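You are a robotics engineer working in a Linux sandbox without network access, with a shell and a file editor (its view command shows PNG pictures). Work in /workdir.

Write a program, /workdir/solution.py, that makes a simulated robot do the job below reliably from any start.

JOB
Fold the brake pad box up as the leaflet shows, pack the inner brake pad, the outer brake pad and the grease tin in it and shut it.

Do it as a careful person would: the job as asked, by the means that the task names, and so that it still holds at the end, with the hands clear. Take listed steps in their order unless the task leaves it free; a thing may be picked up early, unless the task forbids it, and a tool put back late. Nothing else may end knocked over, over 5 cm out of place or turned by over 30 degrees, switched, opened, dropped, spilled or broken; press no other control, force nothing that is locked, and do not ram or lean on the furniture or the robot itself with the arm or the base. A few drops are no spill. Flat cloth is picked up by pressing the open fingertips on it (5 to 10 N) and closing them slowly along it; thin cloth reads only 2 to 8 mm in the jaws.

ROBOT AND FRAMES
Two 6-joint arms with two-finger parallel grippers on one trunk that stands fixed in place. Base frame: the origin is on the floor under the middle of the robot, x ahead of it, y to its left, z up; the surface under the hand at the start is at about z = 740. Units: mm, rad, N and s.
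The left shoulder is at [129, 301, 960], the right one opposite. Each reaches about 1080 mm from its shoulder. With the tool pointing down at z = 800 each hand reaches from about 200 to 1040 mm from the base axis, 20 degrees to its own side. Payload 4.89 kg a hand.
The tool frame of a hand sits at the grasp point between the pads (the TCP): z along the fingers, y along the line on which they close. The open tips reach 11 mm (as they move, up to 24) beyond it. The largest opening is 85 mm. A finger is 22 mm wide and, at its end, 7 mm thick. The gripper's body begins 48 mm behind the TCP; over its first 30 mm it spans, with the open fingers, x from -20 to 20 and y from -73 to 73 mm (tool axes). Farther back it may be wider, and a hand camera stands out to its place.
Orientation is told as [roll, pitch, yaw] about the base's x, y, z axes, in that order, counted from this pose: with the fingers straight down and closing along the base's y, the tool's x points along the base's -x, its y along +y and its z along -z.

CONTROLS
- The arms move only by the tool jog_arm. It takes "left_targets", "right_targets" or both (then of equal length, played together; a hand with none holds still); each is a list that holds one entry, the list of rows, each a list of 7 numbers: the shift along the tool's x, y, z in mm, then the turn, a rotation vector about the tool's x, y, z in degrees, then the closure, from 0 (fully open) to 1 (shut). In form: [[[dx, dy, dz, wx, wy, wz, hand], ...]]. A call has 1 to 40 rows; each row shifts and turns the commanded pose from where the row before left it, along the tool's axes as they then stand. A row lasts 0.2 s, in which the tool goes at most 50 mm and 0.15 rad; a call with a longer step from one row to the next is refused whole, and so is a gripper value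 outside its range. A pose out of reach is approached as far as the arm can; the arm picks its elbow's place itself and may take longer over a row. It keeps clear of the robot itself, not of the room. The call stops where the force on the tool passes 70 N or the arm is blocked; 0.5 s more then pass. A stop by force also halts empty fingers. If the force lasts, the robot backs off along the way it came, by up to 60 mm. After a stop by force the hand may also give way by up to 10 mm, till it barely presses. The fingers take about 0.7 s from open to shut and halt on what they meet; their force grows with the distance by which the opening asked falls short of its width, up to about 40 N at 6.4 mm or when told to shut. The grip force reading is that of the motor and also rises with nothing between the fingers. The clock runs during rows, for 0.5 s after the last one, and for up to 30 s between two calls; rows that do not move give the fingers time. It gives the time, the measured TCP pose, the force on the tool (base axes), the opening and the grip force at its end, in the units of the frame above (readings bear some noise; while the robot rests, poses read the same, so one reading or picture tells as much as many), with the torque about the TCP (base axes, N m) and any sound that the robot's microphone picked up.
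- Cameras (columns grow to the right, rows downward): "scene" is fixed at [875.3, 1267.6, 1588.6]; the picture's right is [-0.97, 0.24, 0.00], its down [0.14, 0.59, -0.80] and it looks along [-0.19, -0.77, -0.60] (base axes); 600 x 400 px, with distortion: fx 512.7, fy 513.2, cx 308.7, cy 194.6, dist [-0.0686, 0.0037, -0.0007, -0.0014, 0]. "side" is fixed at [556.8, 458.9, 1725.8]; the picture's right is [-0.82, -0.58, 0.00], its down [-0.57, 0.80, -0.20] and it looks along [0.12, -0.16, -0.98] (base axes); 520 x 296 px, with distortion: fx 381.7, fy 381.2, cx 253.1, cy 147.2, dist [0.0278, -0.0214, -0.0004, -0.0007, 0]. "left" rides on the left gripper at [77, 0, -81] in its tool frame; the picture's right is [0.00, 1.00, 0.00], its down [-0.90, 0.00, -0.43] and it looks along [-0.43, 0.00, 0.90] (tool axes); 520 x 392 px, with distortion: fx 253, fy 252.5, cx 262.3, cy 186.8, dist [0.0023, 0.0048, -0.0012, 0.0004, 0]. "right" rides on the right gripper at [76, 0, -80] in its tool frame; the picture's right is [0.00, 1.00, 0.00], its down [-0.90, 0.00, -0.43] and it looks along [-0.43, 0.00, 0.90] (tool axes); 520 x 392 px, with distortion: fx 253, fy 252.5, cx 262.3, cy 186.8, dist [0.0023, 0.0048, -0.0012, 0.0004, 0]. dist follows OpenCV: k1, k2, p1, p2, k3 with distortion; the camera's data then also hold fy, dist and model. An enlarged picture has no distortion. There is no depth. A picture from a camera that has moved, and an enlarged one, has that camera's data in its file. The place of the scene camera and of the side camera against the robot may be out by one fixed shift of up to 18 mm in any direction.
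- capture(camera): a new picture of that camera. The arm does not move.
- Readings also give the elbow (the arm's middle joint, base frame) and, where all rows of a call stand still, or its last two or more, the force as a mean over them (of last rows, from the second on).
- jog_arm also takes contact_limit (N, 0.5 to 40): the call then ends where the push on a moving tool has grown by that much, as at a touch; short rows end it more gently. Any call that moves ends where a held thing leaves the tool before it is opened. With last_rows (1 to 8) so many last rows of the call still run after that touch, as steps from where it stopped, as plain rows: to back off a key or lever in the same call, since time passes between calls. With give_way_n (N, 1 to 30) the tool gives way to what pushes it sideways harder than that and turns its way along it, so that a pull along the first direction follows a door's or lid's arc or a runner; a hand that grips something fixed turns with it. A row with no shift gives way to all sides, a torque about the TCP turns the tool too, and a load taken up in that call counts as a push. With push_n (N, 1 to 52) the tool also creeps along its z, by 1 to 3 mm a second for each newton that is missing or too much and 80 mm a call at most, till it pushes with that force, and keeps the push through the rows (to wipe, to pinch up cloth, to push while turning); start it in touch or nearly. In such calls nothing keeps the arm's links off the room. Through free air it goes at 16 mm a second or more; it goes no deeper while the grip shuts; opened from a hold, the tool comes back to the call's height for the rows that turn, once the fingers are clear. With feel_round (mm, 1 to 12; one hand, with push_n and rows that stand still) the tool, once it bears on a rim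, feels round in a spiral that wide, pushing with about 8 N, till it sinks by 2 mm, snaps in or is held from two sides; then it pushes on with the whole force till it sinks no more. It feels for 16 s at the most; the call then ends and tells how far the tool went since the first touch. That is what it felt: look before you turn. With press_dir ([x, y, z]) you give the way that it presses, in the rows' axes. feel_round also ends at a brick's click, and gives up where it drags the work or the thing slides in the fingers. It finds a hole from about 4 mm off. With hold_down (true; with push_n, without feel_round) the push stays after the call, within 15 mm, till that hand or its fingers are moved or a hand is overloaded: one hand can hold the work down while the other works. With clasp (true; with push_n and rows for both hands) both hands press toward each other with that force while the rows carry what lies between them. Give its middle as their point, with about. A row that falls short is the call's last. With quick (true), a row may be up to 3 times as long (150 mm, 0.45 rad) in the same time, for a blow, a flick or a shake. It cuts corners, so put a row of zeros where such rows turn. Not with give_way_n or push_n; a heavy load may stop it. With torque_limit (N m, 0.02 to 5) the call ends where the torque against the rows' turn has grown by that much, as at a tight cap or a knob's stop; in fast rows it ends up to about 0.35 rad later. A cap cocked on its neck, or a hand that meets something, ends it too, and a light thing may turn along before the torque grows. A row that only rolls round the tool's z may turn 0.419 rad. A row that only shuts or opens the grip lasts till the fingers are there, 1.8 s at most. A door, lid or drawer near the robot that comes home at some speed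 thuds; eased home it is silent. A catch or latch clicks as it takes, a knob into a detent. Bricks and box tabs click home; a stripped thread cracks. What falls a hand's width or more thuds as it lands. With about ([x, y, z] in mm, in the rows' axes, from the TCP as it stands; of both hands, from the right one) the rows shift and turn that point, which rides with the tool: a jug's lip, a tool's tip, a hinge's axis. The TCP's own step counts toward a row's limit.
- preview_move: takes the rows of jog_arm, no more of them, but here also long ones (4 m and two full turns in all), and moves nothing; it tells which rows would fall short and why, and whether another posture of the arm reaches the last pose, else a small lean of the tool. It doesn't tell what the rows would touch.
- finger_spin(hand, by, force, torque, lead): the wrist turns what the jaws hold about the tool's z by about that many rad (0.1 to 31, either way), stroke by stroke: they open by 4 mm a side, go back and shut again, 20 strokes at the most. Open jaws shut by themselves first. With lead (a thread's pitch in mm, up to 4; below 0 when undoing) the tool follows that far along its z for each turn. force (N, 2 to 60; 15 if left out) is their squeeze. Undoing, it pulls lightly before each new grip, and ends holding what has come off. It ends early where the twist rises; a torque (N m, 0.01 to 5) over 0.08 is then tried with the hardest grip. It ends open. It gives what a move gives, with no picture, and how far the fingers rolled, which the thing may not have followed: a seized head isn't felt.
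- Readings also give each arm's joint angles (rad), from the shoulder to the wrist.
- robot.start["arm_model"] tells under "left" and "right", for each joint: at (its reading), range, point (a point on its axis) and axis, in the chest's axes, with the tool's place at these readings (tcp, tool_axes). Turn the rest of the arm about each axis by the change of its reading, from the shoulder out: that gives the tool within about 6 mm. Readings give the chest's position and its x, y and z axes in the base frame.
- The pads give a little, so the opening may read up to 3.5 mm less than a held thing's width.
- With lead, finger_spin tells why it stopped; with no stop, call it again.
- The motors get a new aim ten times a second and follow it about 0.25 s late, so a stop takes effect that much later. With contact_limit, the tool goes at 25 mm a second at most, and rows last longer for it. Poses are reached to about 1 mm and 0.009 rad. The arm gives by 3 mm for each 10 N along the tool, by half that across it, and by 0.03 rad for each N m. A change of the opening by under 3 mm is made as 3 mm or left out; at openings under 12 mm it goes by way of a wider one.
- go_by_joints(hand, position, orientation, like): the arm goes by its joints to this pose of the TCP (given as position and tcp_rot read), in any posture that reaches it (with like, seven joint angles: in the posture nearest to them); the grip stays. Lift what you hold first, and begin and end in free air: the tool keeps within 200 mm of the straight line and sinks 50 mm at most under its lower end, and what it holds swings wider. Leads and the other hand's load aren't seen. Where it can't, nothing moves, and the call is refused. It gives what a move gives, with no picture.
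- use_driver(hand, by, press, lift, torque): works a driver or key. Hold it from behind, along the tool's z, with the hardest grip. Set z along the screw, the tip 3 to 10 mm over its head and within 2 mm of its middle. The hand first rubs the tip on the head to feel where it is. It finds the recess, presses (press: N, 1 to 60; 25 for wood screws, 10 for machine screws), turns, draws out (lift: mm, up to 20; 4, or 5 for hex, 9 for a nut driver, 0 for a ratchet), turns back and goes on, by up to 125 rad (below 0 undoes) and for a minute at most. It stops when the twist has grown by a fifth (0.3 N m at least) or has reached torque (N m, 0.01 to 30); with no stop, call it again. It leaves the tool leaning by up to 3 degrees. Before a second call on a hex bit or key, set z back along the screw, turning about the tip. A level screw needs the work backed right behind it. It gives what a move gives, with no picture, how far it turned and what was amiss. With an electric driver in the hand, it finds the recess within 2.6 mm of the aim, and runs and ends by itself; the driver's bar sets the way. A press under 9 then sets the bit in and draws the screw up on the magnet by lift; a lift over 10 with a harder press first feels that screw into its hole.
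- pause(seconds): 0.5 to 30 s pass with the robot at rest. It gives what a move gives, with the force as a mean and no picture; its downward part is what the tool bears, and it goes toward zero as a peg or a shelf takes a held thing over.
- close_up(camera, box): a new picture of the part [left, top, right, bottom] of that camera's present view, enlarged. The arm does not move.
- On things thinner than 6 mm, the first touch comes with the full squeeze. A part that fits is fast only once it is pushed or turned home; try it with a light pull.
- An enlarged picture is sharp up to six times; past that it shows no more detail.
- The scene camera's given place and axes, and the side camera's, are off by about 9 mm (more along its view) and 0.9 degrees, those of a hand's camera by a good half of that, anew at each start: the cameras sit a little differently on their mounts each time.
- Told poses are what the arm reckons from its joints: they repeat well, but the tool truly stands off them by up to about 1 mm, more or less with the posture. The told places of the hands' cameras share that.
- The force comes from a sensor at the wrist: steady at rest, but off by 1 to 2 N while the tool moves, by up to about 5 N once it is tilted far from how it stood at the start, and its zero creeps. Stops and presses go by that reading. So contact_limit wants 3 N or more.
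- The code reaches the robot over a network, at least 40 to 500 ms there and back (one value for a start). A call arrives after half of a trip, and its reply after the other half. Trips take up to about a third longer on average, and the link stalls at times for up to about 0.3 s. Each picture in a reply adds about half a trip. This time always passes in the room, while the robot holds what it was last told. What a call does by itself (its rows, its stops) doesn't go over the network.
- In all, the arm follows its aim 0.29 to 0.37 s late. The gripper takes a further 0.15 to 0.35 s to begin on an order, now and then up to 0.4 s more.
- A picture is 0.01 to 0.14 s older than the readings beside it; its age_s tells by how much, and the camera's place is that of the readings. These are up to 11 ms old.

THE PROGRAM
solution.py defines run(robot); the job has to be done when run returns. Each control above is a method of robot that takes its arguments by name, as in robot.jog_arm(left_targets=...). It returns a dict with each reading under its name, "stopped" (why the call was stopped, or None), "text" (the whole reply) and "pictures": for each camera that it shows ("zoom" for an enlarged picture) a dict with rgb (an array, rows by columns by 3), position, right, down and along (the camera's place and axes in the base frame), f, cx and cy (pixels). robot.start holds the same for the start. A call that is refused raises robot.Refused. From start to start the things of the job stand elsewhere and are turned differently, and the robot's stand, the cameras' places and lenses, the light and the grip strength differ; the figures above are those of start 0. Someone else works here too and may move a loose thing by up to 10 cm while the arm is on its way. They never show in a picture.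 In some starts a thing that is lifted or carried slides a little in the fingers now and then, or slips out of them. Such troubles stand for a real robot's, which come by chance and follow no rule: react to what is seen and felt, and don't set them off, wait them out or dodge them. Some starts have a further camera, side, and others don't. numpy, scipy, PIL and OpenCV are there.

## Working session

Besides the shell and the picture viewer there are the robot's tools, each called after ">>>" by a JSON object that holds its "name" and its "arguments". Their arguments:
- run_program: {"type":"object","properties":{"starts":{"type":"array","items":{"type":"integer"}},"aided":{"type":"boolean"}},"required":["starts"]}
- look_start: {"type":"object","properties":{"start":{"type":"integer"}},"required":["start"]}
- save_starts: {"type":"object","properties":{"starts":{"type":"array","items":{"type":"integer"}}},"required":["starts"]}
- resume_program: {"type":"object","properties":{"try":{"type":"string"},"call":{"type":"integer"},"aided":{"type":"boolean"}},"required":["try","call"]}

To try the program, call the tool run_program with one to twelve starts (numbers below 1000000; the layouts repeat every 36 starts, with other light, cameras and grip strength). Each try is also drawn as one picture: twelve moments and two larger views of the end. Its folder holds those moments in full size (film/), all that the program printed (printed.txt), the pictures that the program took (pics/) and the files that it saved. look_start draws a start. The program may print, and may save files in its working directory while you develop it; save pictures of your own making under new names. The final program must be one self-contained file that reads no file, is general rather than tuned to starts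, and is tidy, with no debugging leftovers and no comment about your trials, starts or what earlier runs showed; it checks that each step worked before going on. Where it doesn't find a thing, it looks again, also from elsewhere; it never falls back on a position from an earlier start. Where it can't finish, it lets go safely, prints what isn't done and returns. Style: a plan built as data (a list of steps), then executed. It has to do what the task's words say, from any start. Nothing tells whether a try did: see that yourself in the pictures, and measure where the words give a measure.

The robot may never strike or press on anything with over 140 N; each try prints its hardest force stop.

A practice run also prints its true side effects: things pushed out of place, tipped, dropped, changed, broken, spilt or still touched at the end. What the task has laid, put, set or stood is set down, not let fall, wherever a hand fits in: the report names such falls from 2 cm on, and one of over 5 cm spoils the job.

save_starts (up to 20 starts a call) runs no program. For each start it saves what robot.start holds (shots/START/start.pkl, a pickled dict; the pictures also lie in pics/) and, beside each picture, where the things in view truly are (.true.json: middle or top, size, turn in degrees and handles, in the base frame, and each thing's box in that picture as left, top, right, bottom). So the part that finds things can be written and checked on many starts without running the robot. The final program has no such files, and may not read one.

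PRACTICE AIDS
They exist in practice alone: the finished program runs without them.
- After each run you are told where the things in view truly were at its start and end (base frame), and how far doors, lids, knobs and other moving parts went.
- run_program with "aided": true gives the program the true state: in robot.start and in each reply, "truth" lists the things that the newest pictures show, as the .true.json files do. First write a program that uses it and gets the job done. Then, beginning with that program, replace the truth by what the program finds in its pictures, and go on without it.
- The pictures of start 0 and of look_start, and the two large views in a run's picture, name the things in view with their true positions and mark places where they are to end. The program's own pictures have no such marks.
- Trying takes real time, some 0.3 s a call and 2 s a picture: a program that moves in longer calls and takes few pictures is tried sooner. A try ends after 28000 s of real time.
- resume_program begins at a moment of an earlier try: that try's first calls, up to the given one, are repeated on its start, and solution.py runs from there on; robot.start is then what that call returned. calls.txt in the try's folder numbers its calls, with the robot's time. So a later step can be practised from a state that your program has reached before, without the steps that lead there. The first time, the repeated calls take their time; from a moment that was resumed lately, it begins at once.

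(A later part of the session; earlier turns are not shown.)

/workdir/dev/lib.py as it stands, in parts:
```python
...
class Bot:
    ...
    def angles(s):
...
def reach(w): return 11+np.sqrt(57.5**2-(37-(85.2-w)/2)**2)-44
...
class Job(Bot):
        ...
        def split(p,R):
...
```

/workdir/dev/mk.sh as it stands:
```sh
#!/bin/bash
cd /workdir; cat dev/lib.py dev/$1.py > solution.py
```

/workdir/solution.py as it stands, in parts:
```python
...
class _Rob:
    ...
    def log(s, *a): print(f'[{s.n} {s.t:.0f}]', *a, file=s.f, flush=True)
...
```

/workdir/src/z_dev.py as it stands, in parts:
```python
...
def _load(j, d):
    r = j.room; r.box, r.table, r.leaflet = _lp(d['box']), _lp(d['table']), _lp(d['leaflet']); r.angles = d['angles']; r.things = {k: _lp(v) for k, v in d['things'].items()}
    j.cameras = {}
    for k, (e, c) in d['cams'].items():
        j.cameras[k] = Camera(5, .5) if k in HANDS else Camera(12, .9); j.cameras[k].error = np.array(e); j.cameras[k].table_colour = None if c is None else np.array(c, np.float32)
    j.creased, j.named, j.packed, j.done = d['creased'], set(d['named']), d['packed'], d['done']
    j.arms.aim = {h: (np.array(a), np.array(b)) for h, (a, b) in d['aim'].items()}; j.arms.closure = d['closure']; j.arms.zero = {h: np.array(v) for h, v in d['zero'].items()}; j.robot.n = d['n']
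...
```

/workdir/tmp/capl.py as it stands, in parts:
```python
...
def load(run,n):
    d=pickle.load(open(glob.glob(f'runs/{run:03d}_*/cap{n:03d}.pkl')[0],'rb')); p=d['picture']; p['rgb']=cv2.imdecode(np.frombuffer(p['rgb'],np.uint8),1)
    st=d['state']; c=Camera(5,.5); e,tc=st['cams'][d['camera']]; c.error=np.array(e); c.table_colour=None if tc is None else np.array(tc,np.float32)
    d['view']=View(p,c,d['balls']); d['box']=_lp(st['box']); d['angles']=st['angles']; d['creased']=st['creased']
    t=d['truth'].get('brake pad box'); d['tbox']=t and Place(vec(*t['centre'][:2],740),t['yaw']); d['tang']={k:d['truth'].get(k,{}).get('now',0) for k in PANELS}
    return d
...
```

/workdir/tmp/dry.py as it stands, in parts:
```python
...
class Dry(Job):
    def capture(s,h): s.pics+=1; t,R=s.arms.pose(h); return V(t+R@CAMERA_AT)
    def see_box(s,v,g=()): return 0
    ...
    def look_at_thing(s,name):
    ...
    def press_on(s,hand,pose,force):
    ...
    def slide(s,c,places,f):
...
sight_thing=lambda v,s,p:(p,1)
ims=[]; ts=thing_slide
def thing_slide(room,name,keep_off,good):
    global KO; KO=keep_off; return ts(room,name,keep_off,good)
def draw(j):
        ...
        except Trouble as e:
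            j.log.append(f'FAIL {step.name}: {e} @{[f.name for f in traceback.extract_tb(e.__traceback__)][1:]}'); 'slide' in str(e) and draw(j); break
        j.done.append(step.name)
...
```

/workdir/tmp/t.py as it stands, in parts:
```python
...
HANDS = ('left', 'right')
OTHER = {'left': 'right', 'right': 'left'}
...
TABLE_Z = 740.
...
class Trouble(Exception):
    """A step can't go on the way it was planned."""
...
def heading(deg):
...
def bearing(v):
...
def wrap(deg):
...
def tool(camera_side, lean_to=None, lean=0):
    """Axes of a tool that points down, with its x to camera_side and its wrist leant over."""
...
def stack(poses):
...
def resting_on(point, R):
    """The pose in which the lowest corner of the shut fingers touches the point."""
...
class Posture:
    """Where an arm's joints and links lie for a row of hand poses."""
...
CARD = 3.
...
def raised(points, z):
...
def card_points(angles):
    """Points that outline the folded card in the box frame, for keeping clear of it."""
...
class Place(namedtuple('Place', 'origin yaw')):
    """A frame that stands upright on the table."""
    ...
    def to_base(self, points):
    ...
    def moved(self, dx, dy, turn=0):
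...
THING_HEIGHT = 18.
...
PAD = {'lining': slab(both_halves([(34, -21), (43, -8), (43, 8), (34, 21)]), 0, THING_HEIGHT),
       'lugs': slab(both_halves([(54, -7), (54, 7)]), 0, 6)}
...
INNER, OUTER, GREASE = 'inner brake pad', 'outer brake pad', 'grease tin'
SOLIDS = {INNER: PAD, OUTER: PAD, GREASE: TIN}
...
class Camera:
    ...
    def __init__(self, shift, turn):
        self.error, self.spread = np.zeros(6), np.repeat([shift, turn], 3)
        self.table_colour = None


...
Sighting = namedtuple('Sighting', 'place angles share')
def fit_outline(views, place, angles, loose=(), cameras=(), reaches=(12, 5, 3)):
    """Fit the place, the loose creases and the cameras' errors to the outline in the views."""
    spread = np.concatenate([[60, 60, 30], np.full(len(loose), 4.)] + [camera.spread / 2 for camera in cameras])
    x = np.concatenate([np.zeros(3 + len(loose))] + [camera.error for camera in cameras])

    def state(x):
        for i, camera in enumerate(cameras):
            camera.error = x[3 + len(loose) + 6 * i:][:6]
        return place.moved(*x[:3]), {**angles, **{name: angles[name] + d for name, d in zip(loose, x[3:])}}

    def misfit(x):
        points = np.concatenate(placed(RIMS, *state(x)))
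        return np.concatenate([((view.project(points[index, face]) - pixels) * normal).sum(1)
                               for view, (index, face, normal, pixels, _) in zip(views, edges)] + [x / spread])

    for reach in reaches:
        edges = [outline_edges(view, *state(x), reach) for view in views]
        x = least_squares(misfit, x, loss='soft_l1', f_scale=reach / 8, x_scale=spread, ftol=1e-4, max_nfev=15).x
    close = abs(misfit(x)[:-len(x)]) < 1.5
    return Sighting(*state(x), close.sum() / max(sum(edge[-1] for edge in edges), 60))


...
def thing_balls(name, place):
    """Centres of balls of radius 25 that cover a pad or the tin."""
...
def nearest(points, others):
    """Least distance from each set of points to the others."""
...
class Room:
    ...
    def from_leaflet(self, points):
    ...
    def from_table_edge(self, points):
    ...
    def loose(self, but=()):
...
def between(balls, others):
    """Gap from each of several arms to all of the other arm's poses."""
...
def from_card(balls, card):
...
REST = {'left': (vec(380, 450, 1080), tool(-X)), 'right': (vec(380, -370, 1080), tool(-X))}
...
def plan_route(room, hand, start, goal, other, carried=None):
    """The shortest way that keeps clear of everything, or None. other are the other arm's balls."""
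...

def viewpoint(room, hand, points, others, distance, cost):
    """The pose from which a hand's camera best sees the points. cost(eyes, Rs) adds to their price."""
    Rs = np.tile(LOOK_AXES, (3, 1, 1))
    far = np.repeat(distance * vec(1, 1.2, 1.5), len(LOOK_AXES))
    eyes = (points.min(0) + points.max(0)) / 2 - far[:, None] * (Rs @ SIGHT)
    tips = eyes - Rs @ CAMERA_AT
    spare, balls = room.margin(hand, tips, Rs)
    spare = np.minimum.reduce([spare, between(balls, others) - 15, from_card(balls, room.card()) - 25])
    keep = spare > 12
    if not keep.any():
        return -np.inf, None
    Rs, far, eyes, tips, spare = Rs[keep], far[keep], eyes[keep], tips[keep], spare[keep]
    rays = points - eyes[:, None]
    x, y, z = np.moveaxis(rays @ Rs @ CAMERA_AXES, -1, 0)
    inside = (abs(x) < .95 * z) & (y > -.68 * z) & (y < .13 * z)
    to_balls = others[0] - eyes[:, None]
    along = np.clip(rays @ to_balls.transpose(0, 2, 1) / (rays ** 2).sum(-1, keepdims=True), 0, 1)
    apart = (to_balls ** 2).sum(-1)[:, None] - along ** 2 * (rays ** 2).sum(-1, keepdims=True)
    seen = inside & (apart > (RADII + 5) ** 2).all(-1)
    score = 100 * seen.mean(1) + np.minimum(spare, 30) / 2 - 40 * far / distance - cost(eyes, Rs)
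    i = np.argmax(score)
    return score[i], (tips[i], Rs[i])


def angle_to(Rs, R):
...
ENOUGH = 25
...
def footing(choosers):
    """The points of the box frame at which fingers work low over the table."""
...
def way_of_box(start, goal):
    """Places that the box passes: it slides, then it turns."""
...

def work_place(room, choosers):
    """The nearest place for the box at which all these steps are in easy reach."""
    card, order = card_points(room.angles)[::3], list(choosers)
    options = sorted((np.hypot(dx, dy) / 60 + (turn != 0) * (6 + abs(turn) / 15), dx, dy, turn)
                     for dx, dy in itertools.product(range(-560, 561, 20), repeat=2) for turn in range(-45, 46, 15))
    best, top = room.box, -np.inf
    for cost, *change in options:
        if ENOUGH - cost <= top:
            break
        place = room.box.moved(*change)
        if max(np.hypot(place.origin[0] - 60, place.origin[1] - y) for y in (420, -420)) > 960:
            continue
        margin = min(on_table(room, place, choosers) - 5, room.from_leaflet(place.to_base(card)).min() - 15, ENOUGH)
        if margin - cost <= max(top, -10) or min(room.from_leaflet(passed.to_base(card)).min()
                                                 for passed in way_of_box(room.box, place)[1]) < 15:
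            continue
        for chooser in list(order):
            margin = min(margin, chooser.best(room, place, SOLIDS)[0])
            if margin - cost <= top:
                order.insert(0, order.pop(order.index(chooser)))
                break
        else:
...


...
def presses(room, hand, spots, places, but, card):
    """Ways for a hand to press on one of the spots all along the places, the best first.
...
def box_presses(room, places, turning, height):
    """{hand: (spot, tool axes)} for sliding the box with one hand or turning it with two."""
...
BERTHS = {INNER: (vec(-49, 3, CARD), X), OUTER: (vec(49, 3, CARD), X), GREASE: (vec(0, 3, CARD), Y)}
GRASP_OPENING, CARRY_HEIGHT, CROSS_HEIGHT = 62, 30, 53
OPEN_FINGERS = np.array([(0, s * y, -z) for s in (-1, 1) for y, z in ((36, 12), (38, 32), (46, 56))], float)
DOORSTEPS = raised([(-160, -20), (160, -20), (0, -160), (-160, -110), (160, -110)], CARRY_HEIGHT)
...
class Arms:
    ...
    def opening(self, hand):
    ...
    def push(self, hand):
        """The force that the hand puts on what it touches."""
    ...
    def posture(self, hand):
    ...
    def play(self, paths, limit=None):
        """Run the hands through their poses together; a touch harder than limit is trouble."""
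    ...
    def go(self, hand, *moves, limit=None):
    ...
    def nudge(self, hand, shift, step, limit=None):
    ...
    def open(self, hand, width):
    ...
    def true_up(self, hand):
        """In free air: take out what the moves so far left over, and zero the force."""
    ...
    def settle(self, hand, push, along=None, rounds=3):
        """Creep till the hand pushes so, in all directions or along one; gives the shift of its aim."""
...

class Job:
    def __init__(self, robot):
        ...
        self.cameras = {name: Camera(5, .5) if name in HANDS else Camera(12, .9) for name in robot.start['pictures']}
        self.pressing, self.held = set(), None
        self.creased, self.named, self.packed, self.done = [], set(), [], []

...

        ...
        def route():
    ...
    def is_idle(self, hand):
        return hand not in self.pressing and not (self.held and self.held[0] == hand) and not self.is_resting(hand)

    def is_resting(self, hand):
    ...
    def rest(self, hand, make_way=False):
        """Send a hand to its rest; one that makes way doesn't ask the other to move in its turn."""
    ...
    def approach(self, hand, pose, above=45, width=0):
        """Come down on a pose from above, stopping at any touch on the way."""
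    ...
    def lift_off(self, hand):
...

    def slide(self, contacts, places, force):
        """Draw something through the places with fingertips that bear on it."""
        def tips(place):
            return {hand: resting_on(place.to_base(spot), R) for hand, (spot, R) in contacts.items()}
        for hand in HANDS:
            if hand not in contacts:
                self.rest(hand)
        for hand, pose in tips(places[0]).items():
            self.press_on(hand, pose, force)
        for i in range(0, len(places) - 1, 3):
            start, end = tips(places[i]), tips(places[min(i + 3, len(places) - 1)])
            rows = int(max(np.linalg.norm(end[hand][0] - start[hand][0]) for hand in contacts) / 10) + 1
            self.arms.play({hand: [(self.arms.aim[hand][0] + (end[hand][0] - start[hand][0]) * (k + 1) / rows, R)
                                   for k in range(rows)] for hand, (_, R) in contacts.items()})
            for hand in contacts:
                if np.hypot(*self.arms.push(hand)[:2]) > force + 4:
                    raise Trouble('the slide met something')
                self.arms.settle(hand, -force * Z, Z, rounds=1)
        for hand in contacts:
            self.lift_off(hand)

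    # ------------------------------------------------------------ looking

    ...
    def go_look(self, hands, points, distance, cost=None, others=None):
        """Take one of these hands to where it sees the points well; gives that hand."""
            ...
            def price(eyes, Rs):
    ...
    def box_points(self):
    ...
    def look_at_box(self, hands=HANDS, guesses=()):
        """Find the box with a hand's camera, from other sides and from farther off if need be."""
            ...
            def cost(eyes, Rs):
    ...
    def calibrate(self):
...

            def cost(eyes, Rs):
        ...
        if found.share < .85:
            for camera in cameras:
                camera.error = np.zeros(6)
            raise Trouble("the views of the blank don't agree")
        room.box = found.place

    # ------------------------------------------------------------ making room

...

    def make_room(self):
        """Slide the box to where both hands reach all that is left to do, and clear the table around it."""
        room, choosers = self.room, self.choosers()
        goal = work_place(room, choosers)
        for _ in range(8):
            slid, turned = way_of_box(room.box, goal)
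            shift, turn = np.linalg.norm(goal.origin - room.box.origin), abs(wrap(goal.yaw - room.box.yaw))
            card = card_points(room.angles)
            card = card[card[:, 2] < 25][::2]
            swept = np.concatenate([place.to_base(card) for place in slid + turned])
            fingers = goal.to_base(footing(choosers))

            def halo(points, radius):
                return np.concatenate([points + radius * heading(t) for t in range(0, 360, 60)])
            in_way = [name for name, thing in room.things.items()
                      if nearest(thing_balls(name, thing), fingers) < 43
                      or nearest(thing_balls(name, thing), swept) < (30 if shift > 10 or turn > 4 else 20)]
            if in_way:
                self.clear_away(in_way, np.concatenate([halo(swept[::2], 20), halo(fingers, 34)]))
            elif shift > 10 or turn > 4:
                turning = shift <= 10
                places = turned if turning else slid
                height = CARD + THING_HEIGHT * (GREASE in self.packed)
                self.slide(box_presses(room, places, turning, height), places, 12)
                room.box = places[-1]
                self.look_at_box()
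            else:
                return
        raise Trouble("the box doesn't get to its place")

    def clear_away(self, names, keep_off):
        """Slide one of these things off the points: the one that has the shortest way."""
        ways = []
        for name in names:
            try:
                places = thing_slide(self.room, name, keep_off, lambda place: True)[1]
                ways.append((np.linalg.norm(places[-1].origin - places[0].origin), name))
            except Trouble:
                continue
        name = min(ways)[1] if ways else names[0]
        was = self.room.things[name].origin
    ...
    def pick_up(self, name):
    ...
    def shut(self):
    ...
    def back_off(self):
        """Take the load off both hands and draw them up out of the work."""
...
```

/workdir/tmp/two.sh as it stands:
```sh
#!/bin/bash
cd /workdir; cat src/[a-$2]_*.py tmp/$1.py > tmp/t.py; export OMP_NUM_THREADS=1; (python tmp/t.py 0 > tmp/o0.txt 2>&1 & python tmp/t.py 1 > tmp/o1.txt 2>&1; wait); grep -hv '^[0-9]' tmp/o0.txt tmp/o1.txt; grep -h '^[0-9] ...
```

View /workdir/tmp/a.png

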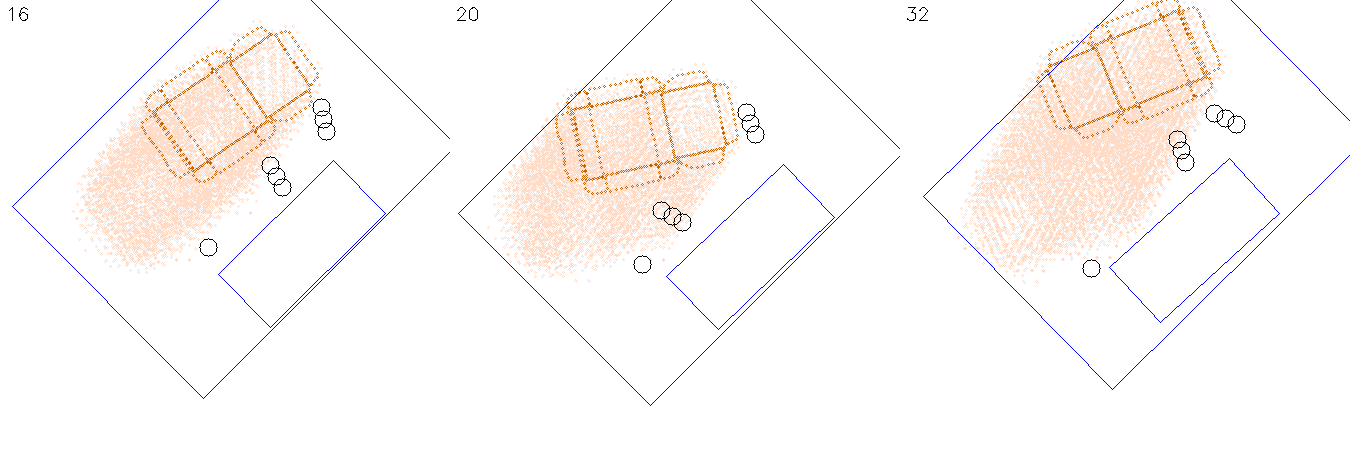

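```bash
cd /workdir; python - <<'EOF'
def sub(p,*pairs):
    s=open(p).read()
    for a,b in zip(pairs[::2],pairs[1::2]):
        assert s.count(a)==1,(p,a,s.count(a)); s=s.replace(a,b)
    open(p,'w').write(s)
open('tmp/sub.py','w').write('''def sub(p,*pairs):
    p='/workdir/src/'+[f for f in __import__('os').listdir('/workdir/src') if f.startswith(p+'_')][0]
    s=open(p).read()
    for a,b in zip(pairs[::2],pairs[1::2]):
        if '...' in a and a.count('<...>'):
            x,y=a.split('<...>'); assert s.count(x)==1,(p,x,s.count(x)); i=s.index(x); k=s.index(y,i+len(x)) if y else len(s); s=s[:i]+b+s[k:]
        else:
            assert s.count(a)==1,(p,a,s.count(a)); s=s.replace(a,b)
    open(p,'w').write(s)
''')
EOF
cd tmp; python - <<'EOF'
from sub import sub
sub('c',
"        self.table_colour = None\n", "        self.table_colour, self.known = None, False\n",
"""    spread = np.concatenate([[60, 60, 30], np.full<...>    def misfit""",
'''    sure = cameras or views[0].camera.known
    spread = np.concatenate([[60, 60, 30, .05 if sure else 4], np.full(len(loose), 4.)]
                            + [camera.spread / 2 for camera in cameras])
    x = np.concatenate([np.zeros(4 + len(loose))] + [camera.error for camera in cameras])

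    def state(x):
        for i, camera in enumerate(cameras):
            camera.error = x[4 + len(loose) + 6 * i:][:6]
        return (Place(place.origin + x[[0, 1, 3]], place.yaw + x[2]),
                {**angles, **{name: angles[name] + d for name, d in zip(loose, x[4:])}})

''',
"""    return Sighting(*state(x), close""", """    return Sighting(place.moved(*x[:3]), state(x)[1], close""")
sub('e',
'''def viewpoint(room, hand, points, others, distance, cost):
    """The pose from which a hand's camera best sees the points. cost(eyes, Rs) adds to their price."""''',
'''def viewpoints(room, hand, points, others, distance, cost):
    """(score, pose) for the poses from which a hand's camera best sees the points.

    cost(eyes, Rs) adds to their price; others are the other arm's balls, now and to come.
    """''',
"        return -np.inf, None\n    Rs, far", "        return []\n    Rs, far",
"""    i = np.argmax(score)
    return score[i], (tips[i], Rs[i])""", """    return [(score[i], (tips[i], Rs[i])) for i in np.argsort(-score)[:60:3]]""",
'''def work_place(room, choosers):
    """The nearest place for the box at which all these steps are in easy reach."""''',
'''def work_place(room, choosers, effort):
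    """The nearest place for the box at which all these steps are in easy reach.

    The box stays where it is unless another place gives more margin than the effort of a move.
    """''',
"(np.hypot(dx, dy) / 60 + (turn != 0) * (6 + abs(turn) / 15), dx, dy, turn)",
"(np.hypot(dx, dy) / 60 + (turn != 0) * (6 + abs(turn) / 15) + effort * any((dx, dy, turn)),\n                      dx, dy, turn)",
"def thing_slide(<...># Where each thing goes",
'''def free_ground(room, name, balls):
    """How far a thing, given by its balls at each of some places, lies from all else on the table."""
    return np.minimum.reduce([nearest(balls, room.card()) - 25, nearest(balls, room.loose([name])) - 50,
                              room.from_leaflet(balls).min(1) - 32, room.from_table_edge(balls).min(1) - 40])


SHIFTS = raised(sorted(itertools.product(range(-450, 451, 15), repeat=2), key=lambda shift: np.hypot(*shift)), 0)


def thing_slide(room, name):
    """(contacts, places) for the shortest slide that brings a thing to where a hand can grasp it."""
    thing, standing = room.things[name], room.card(8)
    balls = thing_balls(name, thing)
    shifts = SHIFTS[free_ground(room, name, balls + SHIFTS[:, None]) > 6]
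    least = min(free_ground(room, name, balls[None])[0] - 3, 4)
    for slack, wanted in ((0, 18), (12, 8)):
        passable = (shift for shift in shifts
                    if free_ground(room, name, balls + np.linspace(0, 1, 16)[:, None, None] * shift).min() > least - slack)
        good = (shift for shift in passable if best_grasp(room, name, thing.moved(*shift[:2])) > wanted)
        for shift in itertools.islice(good, 30):
            places = way_of_box(thing, thing.moved(*shift[:2]))[0]
            found = [(way[0], {hand: way[1:3]}) for hand in HANDS
                     for way in presses(room, hand, [THING_HEIGHT * Z], places, [name], lambda _: standing)[:1]]
            if found:
                return max(found, key=lambda way: way[0])[1], places
    raise Trouble(f'there is no way to slide the {name}')


''',
"def packing(room<...>",
'''def grasp_margins(room, name, hand, tips, Rs):
    """How many mm a hand has to spare in these poses round a thing, with its fingers open."""
    spare, balls = room.margin(hand, tips, Rs, [name])
    fingers = tips[:, None] + OPEN_FINGERS @ Rs.transpose(0, 2, 1)
    return np.minimum.reduce([spare, room.margin(hand, tips + 45 * Z, Rs, [name])[0], 3 * from_card(balls, room.card(8)),
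                              3 * (nearest(fingers, room.loose([name])) - 30), 3 * (nearest(fingers, room.card()) - 9)])


def grasps(room, name, thing, hand):
    """(margins, tips, tool axes) for the ways in which a hand can take a thing across its width."""
    tips, Rs = stack([(thing.origin - Z, tool(heading(thing.yaw + turn)))
                      for turn in range(0, 360, 180 if SOLIDS[name] is PAD else 30)])
    return np.minimum(grasp_margins(room, name, hand, tips, Rs), ENOUGH), tips, Rs


def best_grasp(room, name, thing):
    return max(grasps(room, name, thing, hand)[0].max() for hand in HANDS)


def parking(room, name, hand, grasp, keep_off):
    """(worth, pose) for setting down a thing held in this grasp, near by but off these points."""
    best = (-np.inf, None)
    for turn in (0, -45, 45, -90, 90):
        place = Place(grasp[0] * (1, 1, 0) + TABLE_Z * Z, bearing(grasp[1][:, 0]) + turn)
        balls = thing_balls(name, place) + SHIFTS[:, None]
        free = np.minimum(free_ground(room, name, balls), nearest(balls, keep_off) - 10)
        shifts, free = SHIFTS[free > 15][::2], free[free > 15][::2]
        if len(shifts):
            tips, Rs = place.origin - Z + shifts, np.tile(tool(heading(place.yaw)), (len(shifts), 1, 1))
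            worth = (np.minimum.reduce([grasp_margins(room, name, hand, tips, Rs), free, np.full(len(free), 1.6 * ENOUGH)])
                     - np.linalg.norm(shifts, axis=1) / 25 - abs(turn) / 30)
            i = np.argmax(worth)
            best = max(best, (worth[i], (tips[i], Rs[i])), key=lambda way: way[0])
    return best


def clearing(room, name, keep_off):
    """(hand, grasp, where to set it down) for taking a thing off these points."""
    ways = [(worth + 2 * margin, hand, (tip, R), pose) for hand in HANDS
            for margin, tip, R in sorted(zip(*grasps(room, name, room.things[name], hand)), key=lambda way: -way[0])[:2]
            if margin > 0 for worth, pose in [parking(room, name, hand, (tip, R), keep_off)] if pose]
    if not ways:
        raise Trouble(f'there is no free place for the {name}')
    return max(ways, key=lambda way: way[0])[1:]


def packing(room, name, options):
    """(hand, grasp, the pose beside the box that a thing is carried to, its pose in the box)

    options are for each hand its grasps.
    """
    (berth, across), ways = BERTHS[name], []
    for (hand, (spare, tips, Rs)), side, step in itertools.product(options.items(), (-1, 1), DOORSTEPS):
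        R = tool(side * np.cross(across, Z))
        poses = [room.box.pose((tip, R)) for tip in (step, berth + CROSS_HEIGHT * Z, berth)]
        there = min(room.margin(hand, *stack(poses), SOLIDS)[0].min(), room.from_table_edge(poses[0][0]) + 10)
        margin = np.minimum(spare, there)
        worth = margin - angle_to(Rs, poses[0][1]) / 40 - np.linalg.norm(poses[0][0] - tips, axis=1) / 50
        ways += [(worth[i], hand, (tips[i], Rs[i]), (step, R), (berth, R)) for i in np.flatnonzero(margin > 0)]
    return max(ways, key=lambda way: way[0])[1:] if ways else None
''')
sub('g',
"    def travel(self<...>    def is_idle",
'''    def route(self, hand, pose):
        """A free way to the pose, or None; the other hand makes way if it has nothing to do."""
        arms, other = self.arms, OTHER[hand]

        def plan():
            return plan_route(self.room, hand, arms.aim[hand], pose, arms.posture(other).balls[0], self.held.get(hand))
        arms.aim[hand] = arms.pose(hand)
        near = between(Posture(hand, *stack([pose])).balls, arms.posture(other).balls)[0] < 15
        poses = None if near and self.is_idle(other) else plan()
        if poses is None and self.is_idle(other):
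            self.part(other)
            poses = plan()
        return poses

    def follow(self, hand, poses):
        if poses is None:
            raise Trouble(f'the {hand} arm has no free way')
        if hand not in self.held:
            self.arms.closure[hand] = 1.
        self.arms.play({hand: poses})

    def travel(self, hand, pose):
        self.follow(hand, self.route(hand, pose))

    def part(self, hand):
        """Send a hand to its rest without a move of the other, unless that one bars its way."""
        arms, room = self.arms, self.room
        for mover in (hand, OTHER[hand], hand):
            if self.is_idle(hand) and self.is_idle(mover):
                arms.aim[mover] = arms.pose(mover)
                poses = plan_route(room, mover, arms.aim[mover], REST[mover], arms.posture(OTHER[mover]).balls[0])
                if poses:
                    self.follow(mover, poses)

''',
"        return hand not in self.pressing and not (self.held and self.held[0] == hand) and not self.is_resting(hand)",
"        return hand not in self.pressing and hand not in self.held and not self.is_resting(hand)",
"    def rest(self<...>    def approach",
'''    def rest(self, hand):
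        if not self.is_resting(hand):
            self.travel(hand, REST[hand])

''',
"self.pressing, self.held = set(), None","self.pressing, self.held = set(), {}",
"    def slide(self<...>    # ------------------------------------------------------------ looking",
'''    def slide(self, contacts, places, force):
        """Draw something through the places with fingertips that bear on it."""
        def tips(place):
            return {hand: resting_on(place.to_base(spot), R) for hand, (spot, R) in contacts.items()}
        for hand in HANDS:
            if hand not in contacts:
                self.rest(hand)
        for hand, pose in tips(places[0]).items():
            self.press_on(hand, pose, force)
        for i in range(0, len(places) - 1, 2):
            start, end = tips(places[i]), tips(places[min(i + 2, len(places) - 1)])
            rows = int(max(np.linalg.norm(end[hand][0] - start[hand][0]) for hand in contacts) / 6) + 1
            self.arms.play({hand: [(self.arms.aim[hand][0] + (end[hand][0] - start[hand][0]) * (k + 1) / rows, R)
                                   for k in range(rows)] for hand, (_, R) in contacts.items()})
            for hand in contacts:
                if np.hypot(*self.arms.push(hand)[:2]) > force + 4:
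                    raise Trouble('the slide met something')
                self.arms.settle(hand, -force * Z, Z, rounds=1)
        for hand in contacts:
            self.lift_off(hand)

''',
"            ways.append((*viewpoint(self<...>    def box_points",
'''            ways += [(*way, hand) for way in viewpoints(self.room, hand, points, balls, distance, price)]
        for _, pose, hand in sorted(ways, key=lambda way: -way[0]):
            if len(hands) > 1 and self.is_idle(OTHER[hand]):
                self.rest(OTHER[hand])
            poses = self.route(hand, pose)
            if poses:
                self.follow(hand, poses)
                return hand
        raise Trouble('no hand can get a view')

''',
"""        room.box = found.place

""","""        for camera in cameras:
            camera.known = True
        room.box = found.place

""",
"    def make_room(self<...>    # ------------------------------------------------------------ folding",
'''    def make_room(self):
        """Slide the box to where both hands reach all that is left to do, and clear the table around it."""
        room, choosers, slides = self.room, self.choosers(), 0
        for _ in range(14):
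            goal = work_place(room, choosers, 2 + 2 * slides)
            slid, turned = way_of_box(room.box, goal)
            card = card_points(room.angles)
            swept = np.concatenate([place.to_base(card[card[:, 2] < 25][::2]) for place in slid + turned])
            fingers = goal.to_base(footing(choosers))
            shift, turn = np.linalg.norm(goal.origin - room.box.origin), abs(wrap(goal.yaw - room.box.yaw))
            in_way = [name for name, thing in room.things.items()
                      if nearest(thing_balls(name, thing), fingers) < 43
                      or nearest(thing_balls(name, thing), swept) < (35 if shift or turn else 20)]
            if in_way:
                name = max(in_way, key=lambda name: best_grasp(room, name, room.things[name]))
                self.clear_away(name, np.concatenate([points + radius * heading(t) for t in range(0, 360, 60)
                                                      for points, radius in ((swept[::2], 25), (fingers, 34))]))
            elif shift or turn:
                self.slide_box(*((slid[:8], False) if shift > 30 or not turn else (turned, True)))
                slides += shift < 175
            else:
                return
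        raise Trouble("the box doesn't get to its place")

    def slide_box(self, places, turning):
        """The fingers creep on the card as they draw it, so they go farther than the box is to."""
        room, start, end = self.room, places[0], places[-1]
        beyond = start.moved(*(OVERDRAW * (end.origin - start.origin))[:2], OVERDRAW * (end.yaw - start.yaw))
        drawn = way_of_box(start, beyond)[turning]
        self.slide(box_presses(room, drawn, turning, CARD + THING_HEIGHT * (GREASE in self.packed)), drawn, 15)
        room.box = end
        self.look_at_box()

    def clear_away(self, name, keep_off):
        """Set a thing down off these points, unless it turns out to lie elsewhere."""
        was = self.room.things[name].origin
        self.look_at_thing(name)
        if np.linalg.norm(self.room.things[name].origin - was) < 30:
            self.draw_near(name)
            hand, grasp, pose = clearing(self.room, name, keep_off)
            self.pick_up(name, hand, grasp)
            self.set_down(hand, pose)

    def draw_near(self, name):
        """Slide a thing that can't be grasped where it lies."""
        for _ in range(4):
            if best_grasp(self.room, name, self.room.things[name]) > 4:
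                return
            contacts, places = thing_slide(self.room, name)
            self.slide(contacts, places, 9 if SOLIDS[name] is PAD else 6)
            self.room.things[name] = places[-1]
            self.look_at_thing(name)
        raise Trouble(f'the {name} stays out of reach')

''',
"    def pick_up(self<...>    def shut(self",
'''    def pick_up(self, name, hand, grasp):
        arms = self.arms
        self.rest(OTHER[hand])
        self.approach(hand, grasp, width=GRASP_OPENING)
        arms.open(hand, 0)
        if not 40 < arms.opening(hand) < 50:
            arms.open(hand, GRASP_OPENING)
            raise Trouble(f"the {name} isn't in the jaws")
        self.held[hand] = name
        arms.nudge(hand, (CARRY_HEIGHT + 30 * (grasp[0][2] > TABLE_Z)) * Z, 8)

    def check_grip(self, hand):
        if not 40 < self.arms.opening(hand) < 50:
            raise Trouble(f'the {self.held[hand]} has left the jaws')

    def let_down(self, hand, tip, R):
        """Lower what a hand holds till it stands with its foot at the tip's height, and let go."""
        arms = self.arms
        arms.true_up(hand)
        self.check_grip(hand)
        arms.go(hand, (tip + 6 * Z, R, 8), limit=5)
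        arms.go(hand, (tip - Z, R, 3))
        arms.open(hand, arms.opening(hand) + 7)
        self.room.things[self.held.pop(hand)] = Place(tip + Z, bearing(R[:, 0]))
        arms.nudge(hand, 70 * Z, 12)

    def set_down(self, hand, pose):
        self.travel(hand, (pose[0] + CARRY_HEIGHT * Z, pose[1]))
        self.let_down(hand, *pose)

    def pack(self, name):
        room, arms = self.room, self.arms
        self.look_at_thing(name)
        self.draw_near(name)
        way = packing(room, name, {hand: grasps(room, name, room.things[name], hand) for hand in HANDS})
        if way is None:
            raise Trouble(f'no hand reaches both the {name} and its place in the box')
        hand, grasp, doorstep, berth = way
        self.pick_up(name, hand, grasp)
        self.travel(hand, room.box.pose(doorstep))
        over = (berth[0] + (CROSS_HEIGHT - CARD) * Z, berth[1])
        crossing = Posture(hand, *room.box.pose(stack([over, berth]))).balls
        watcher = self.go_look([OTHER[hand]], self.box_points(), 340, others=crossing)
        if self.see_box(self.capture(watcher)) > 15:
            raise Trouble('the box has been moved')
        arms.true_up(hand)
        self.check_grip(hand)
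        tip, R = arms.pose(hand)
        inside, score = sight_thing(self.capture(hand), SOLIDS[name], Place(tip + Z, bearing(R[:, 0])))
        off = (inside.origin - tip) @ R[:, 0] * R[:, 0] * (score > .5)
        high, R = room.box.pose(over)
        arms.go(hand, (tip + (high - tip)[2] * Z, R, 12), (high - off, R, 25))
        self.let_down(hand, room.box.to_base(berth[0] - Z) - off, R)
        arms.go(hand, (tip + 50 * Z, R, 25))
        place, score = sight_thing(self.capture(watcher), SOLIDS[name], Place(room.box.to_base(berth[0]), bearing(R[:, 0])))
        if score < .4:
            raise Trouble(f"the {name} isn't seen in its place in the box")
        del room.things[name]
        self.packed.append(name)

''',
"            if self.held and self.held[0] == hand<...>            if tip[2] < TABLE_Z + 80",
'''            if hand in self.held and not 40 < arms.opening(hand) < 50:
                self.room.things[self.held.pop(hand)] = Place(tip * (1, 1, 0) + TABLE_Z * Z, bearing(R[:, 0]))
''',
"    def recover(self<...># ---------------------------------------------------------------- the plan",
'''    def let_go(self):
        """Get out of the work, and set down on the table what is held."""
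        self.back_off()
        for hand, name in list(self.held.items()):
            pose = parking(self.room, name, hand, self.arms.pose(hand), self.room.card())[1]
            if pose is None:
                raise Trouble(f'there is no free place for the {name}')
            self.set_down(hand, pose)

    def recover(self):
        self.let_go()
        if self.room.table is not None:
            self.look_at_box()

    def leave(self):
        self.let_go()
        for hand in HANDS:
            self.rest(hand)


''',
"class Job:","OVERDRAW = 1.2\n\n\nclass Job:",
"10))]\n\n\nOVERDRAW","10))]\nOVERDRAW")
sub('z',"    j.creased, j.named,","    for h in HANDS: j.cameras[h].known = len(d['done']) > 2\n    j.creased, j.named,")
s=open('dry.py').read()
s=s.replace("f==12","f==15").replace("""ims=[]; ts=thing_slide
def thing_slide(room,name,keep_off,good):
    global KO; KO=keep_off; return ts(room,name,keep_off,good)""","""ims=[]; ts=clearing; KO=np.zeros((1,3))
def clearing(room,name,keep_off):
    global KO; KO=keep_off; w=ts(room,name,keep_off); j.log.append(f'{name[0]}>{w[0][0]}{np.linalg.norm(w[1][0]-w[2][0]):.0f}'); return w""").replace("'slide' in str(e) and draw(j)","draw(j)")
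open('dry.py','w').write(s)
EOF
cd ..; sed -i "s/c=Camera(5,.5); e,tc/c=Camera(5,.5); c.known=len(st['done'])>2; e,tc/" tmp/capl.py; tmp/two.sh dry g
```

```text
0 o>l96 g>l240 boxl:193/0 boxlr:0/-36 at [603. 190.] 95 m15 | 919s 295c 50p cpu 39
1 o>l387 boxl:208/0 boxl:120/0 at [553. 215.] 128 m25 | 855s 275c 48p cpu 17
2 o>l279 g>l270 boxl:193/0 boxl:122/0 at [651. 124.] 106 m17 padl:105/0 | 930s 300c 52p cpu 31
3 boxl:34/0 at [696.  14.] 339 m21 padl:95/0 padl:54/0 | 868s 267c 49p cpu 14
4 boxl:161/0 at [534.  21.] 353 m25 | 829s 255c 45p cpu 12
5 boxl:99/0 at [ 591. -131.] 95 m25 padr:121/0 tinr:30/0 | 885s 269c 49p cpu 15
6 boxl:192/0 at [497. -95.] 279 m25 padr:47/0 | 870s 262c 47p cpu 15
7 o>l166 boxl:204/0 at [606. 165.] 132 m25 padl:105/0 | 866s 275c 49p cpu 18
8 g>l91 boxl:76/0 boxlr:0/54 at [543. 345.] 183 m18 | 869s 280c 48p cpu 37
9 o>r153 g>l87 boxl:68/0 at [702. -59.] 87 m14 padr:117/0 | 924s 289c 51p cpu 28
10 g>l162 o>r76 boxl:193/0 at [ 585. -135.] 92 m24 | 908s 285c 49p cpu 19
11 o>l268 g>l225 boxl:193/0 boxl:129/0 at [586. 228.] 100 m15 | 912s 288c 50p cpu 30
12 boxl:196/0 boxl:76/0 at [522. -54.] 266 m22 padr:75/0 | 925s 274c 48p cpu 17
13 i>r135 o>r211 g>r223 boxl:208/0 boxl:129/0 at [ 575. -211.] 54 m25 | 951s 307c 52p cpu 23
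14 o>r171 boxl:193/0 at [663. 117.] 114 m25 padl:90/0 | 880s 275c 49p cpu 16
15 g>l105 boxl:129/0 boxlr:0/-36 at [632. 171.] 115 m21 padl:45/0 | 926s 290c 50p cpu 31
16 o>l384 g>l318 padl:54/0 i>l34 boxl:208/0 boxl:120/0 at [537. 150.] 304 m25 | 985s 316c 54p cpu 31
17 boxl:190/0 boxl:87/0 at [567. 183.] 144 m25 padl:47/0 | 871s 271c 48p cpu 17
18 boxl:204/0 at [569. 189.] 142 m21 | 821s 255c 45p cpu 15
19 boxl:187/0 at [581. 165.] 150 m20 padl:60/0 | 833s 262c 47p cpu 16
20 o>l229 g>l247 boxl:205/0 at [503. 179.] 282 m21 | 904s 284c 49p cpu 24
21 o>l333 g>l218 boxl:195/0 boxl:187/0 at [566. 161.] 340 m25 padl:45/0 | 979s 302c 52p cpu 24
22 o>r229 boxl:146/0 at [ 622. -129.] 107 m25 | 863s 267c 47p cpu 17
23 boxl:54/0 at [ 578. -141.] 91 m24 padr:225/0 | 874s 266c 47p cpu 18
24 o>l138 g>l136 boxl:203/0 boxl:99/0 at [612.  80.] 108 m22 padl:75/0 | 930s 302c 52p cpu 27
25 o>l221 g>l197 boxl:210/0 boxl:198/0 at [580. 140.] 332 m24 padl:30/0 | 939s 301c 52p cpu 23
26 g>l67 o>l242 boxl:136/0 at [661. 198.] 99 m14 padl:75/0 | 882s 283c 51p cpu 19
27 g>r91 boxl:76/0 at [699. -62.] 86 m14 padr:54/0 padr:45/0 | 910s 284c 51p cpu 19
28 g>r62 boxl:122/0 at [656. -91.] 106 m25 | 853s 265c 47p cpu 13
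29 boxl:87/0 at [605. 174.] 124 m25 padl:142/0 | 854s 261c 47p cpu 15
30 i>l309 g>l183 boxl:209/0 boxl:76/0 at [599. 197.] 119 m18 | 906s 291c 50p cpu 22
31 boxl:146/0 at [ 591. -138.] 94 m25 | 846s 254c 45p cpu 12
32 o>l462 g>l450 padl:15/0 i>l47 boxl:202/0 boxl:192/0 boxl:54/0 at [623. 184.] 113 m18 | 993s 323c 55p cpu 29
33 boxl:107/0 at [607. 189.] 125 m19 padl:120/0 | 841s 261c 47p cpu 18
34 g>l165 boxl:196/0 boxl:99/0 at [613. 102.] 162 m25 FAIL raise the back wall: the left arm has no free way @['<lambda>', 'crease', 'perform', 'approach', 'travel', 'follow'] | 698s 201c 29p cpu 14
35 o>l91 g>l291 boxl:140/0 at [554. 186.] 308 m25 padl:60/0 | 885s 289c 51p cpu 19
```

```bash
cd /workdir/tmp; python - <<'EOF'
from sub import sub
sub('g',"""        def plan():
            return plan_route(self.room, hand, arms.aim[hand], pose, arms.posture(other).balls[0], self.held.get(hand))
""","""        def leg(start, goal):
            return plan_route(self.room, hand, start, goal, arms.posture(other).balls[0], self.held.get(hand))

        def plan():
            direct = leg(arms.aim[hand], pose)
            if direct or hand in self.held:
                return direct
            legs = leg(arms.aim[hand], REST[hand]), leg(REST[hand], pose)
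            return legs[0] + legs[1] if all(legs) else None
""")
EOF
cd ..; cat src/[a-g]_*.py tmp/dry.py > tmp/t.py; python tmp/t.py 0 34; ./mk.sh
```

```text
34 g>l165 boxl:196/0 boxl:99/0 at [613. 102.] 162 m25 | 907s 280c 48p cpu 16
```

>>> {"name": "run_program", "arguments": {"starts": [4], "aided": true}}

```text
start 4: the program ran to its end; ended at 1217 s after 462 calls; force stops 0; side effects: none; picture: runs/053_start4/film.png
truly, at the start (base frame, mm): brake pad box middle [597.0, 137.0, 741.0], turned -7.0 degrees; inner brake pad middle [951.0, 353.0, 749.0], turned 51.0 degrees; brake pad box inside top [597.0, 138.0, 743.0], turned -7.0 degrees; outer brake pad middle [870.0, 158.0, 749.0], turned 98.0 degrees; grease tin middle [806.0, 88.0, 749.0], turned 138.0 degrees; brake pad box inner wall middle [578.0, -7.0, 741.0], turned to 0.0 degrees (shut 90.0, open 0.0); brake pad box wall top middle [581.0, 17.0, 741.0], turned to -0.0 degrees (shut 90.0, open 0.0); brake pad box front wall middle [585.0, 42.0, 741.0], turned to -0.0 degrees (shut 90.0, open 0.0); brake pad box right front ear middle [696.0, 25.0, 741.0], turned to -0.0 degrees (shut 90.0, open 0.0); brake pad box left lid wing middle [519.0, 338.0, 741.0], turned to 0.0 degrees (shut 90.0, open 0.0); brake pad box left front ear middle [472.0, 54.0, 741.0], turned to -0.0 degrees (shut 90.0, open 0.0); brake pad box lid flap middle [632.0, 407.0, 741.0], turned to 0.0 degrees (shut 90.0, open 0.0); brake pad box lid middle [621.0, 321.0, 741.0], turned to 0.0 degrees (shut 90.0, open 0.0); brake pad box right side middle [709.0, 122.0, 741.0], turned to 0.0 degrees (shut 90.0, open 0.0); brake pad box left back ear middle [497.0, 246.0, 741.0], turned to 0.0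 degrees (shut 90.0, open 0.0); brake pad box back wall middle [609.0, 232.0, 741.0], turned to -0.0 degrees (shut 90.0, open 0.0)
truly, at the end (base frame, mm): brake pad box middle [570.0, 43.0, 741.0], turned -10.0 degrees; inner brake pad middle [520.0, 53.0, 752.0], turned 80.0 degrees; brake pad box inside top [570.0, 45.0, 743.0], turned -10.0 degrees; outer brake pad middle [870.0, 158.0, 749.0], turned 98.0 degrees; grease tin middle [806.0, 88.0, 749.0], turned 138.0 degrees; brake pad box right side middle [660.0, 28.0, 763.0], turned to 91.0 degrees (shut 90.0, open 0.0); brake pad box wall top middle [558.0, -27.0, 785.0], turned to 89.1 degrees (shut 90.0, open 0.0); brake pad box right front ear middle [621.0, -38.0, 763.0], turned to 89.6 degrees (shut 90.0, open 0.0); brake pad box inner wall middle [559.0, -23.0, 763.0], turned to 89.9 degrees (shut 90.0, open 0.0); brake pad box right back ear middle [647.0, 103.0, 762.0], turned to 86.9 degrees (shut 90.0, open 0.0); brake pad box front wall middle [557.0, -30.0, 763.0], turned to 89.3 degrees (shut 90.0, open 0.0); brake pad box back wall middle [585.0, 134.0, 753.0], turned to 30.6 degrees (shut 90.0, open 0.0); brake pad box left front ear middle [495.0, -17.0, 762.0], turned to 89.6 degrees (shut 90.0, open 0.0); brake pad box right lid wing middle [680.0, 172.0, 828.0], turned to 88.3 degrees (shut 90.0, open 0.0); brake pad box left back ear middle [516.0, 124.0, 762.0], turned to 90.1 degrees (shut 90.0, open 0.0); brake pad box left side middle [480.0, 58.0, 763.0], turned to 91.5 degrees (shut 90.0, open 0.0)
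truly, parts that move: brake pad box inner wall turns from 90 (shut) to 0 (open) degrees: 0 at the start, 0 to 99.2 on the way, 89.9 at the end; brake pad box wall top turns from 90 (shut) to 0 (open) degrees: -0 at the start, -0 to 98.3 on the way, 89.1 at the end; brake pad box front wall turns from 90 (shut) to 0 (open) degrees: -0 at the start, -0.1 to 90.5 on the way, 89.3 at the end; brake pad box right front ear turns from 90 (shut) to 0 (open) degrees: -0 at the start, -78.9 to 155.6 on the way, 89.6 at the end; brake pad box left lid wing turns from 90 (shut) to 0 (open) degrees: 0 at the start, 0 to 172 on the way, 90.1 at the end; brake pad box left front ear turns from 90 (shut) to 0 (open) degrees: -0 at the start, -78.9 to 159.1 on the way, 89.6 at the end; brake pad box lid flap turns from 90 (shut) to 0 (open) degrees: 0 at the start, 0 to 90.3 on the way, 47.9 at the end; brake pad box lid turns from 90 (shut) to 0 (open) degrees: 0 at the start, -0.2 to 40.6 on the way, 18.8 at the end
fold up the left side: the fold doesn't go home
fold up the left side: the left side stands at 119 degrees
fold in the left ears: the left front ear stands at 42 degrees, the left back ear stands at -45 degrees
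fold the lid's left wing: the fold doesn't go home
fold the lid's flap: the flap stands at -1 degrees
fold the lid's flap: the flap stands at -0 degrees
pack the inner brake pad: an arm fell short of its aim
pack the inner brake pad: the left arm has no free way
pack the inner brake pad: the left arm has no free way
pack the inner brake pad: the left arm has no free way
pack the inner brake pad: the left arm has no free way
Not done: pack the inner brake pad; pack the outer brake pad; pack the grease tin; shut the lid and tuck in its flap
```

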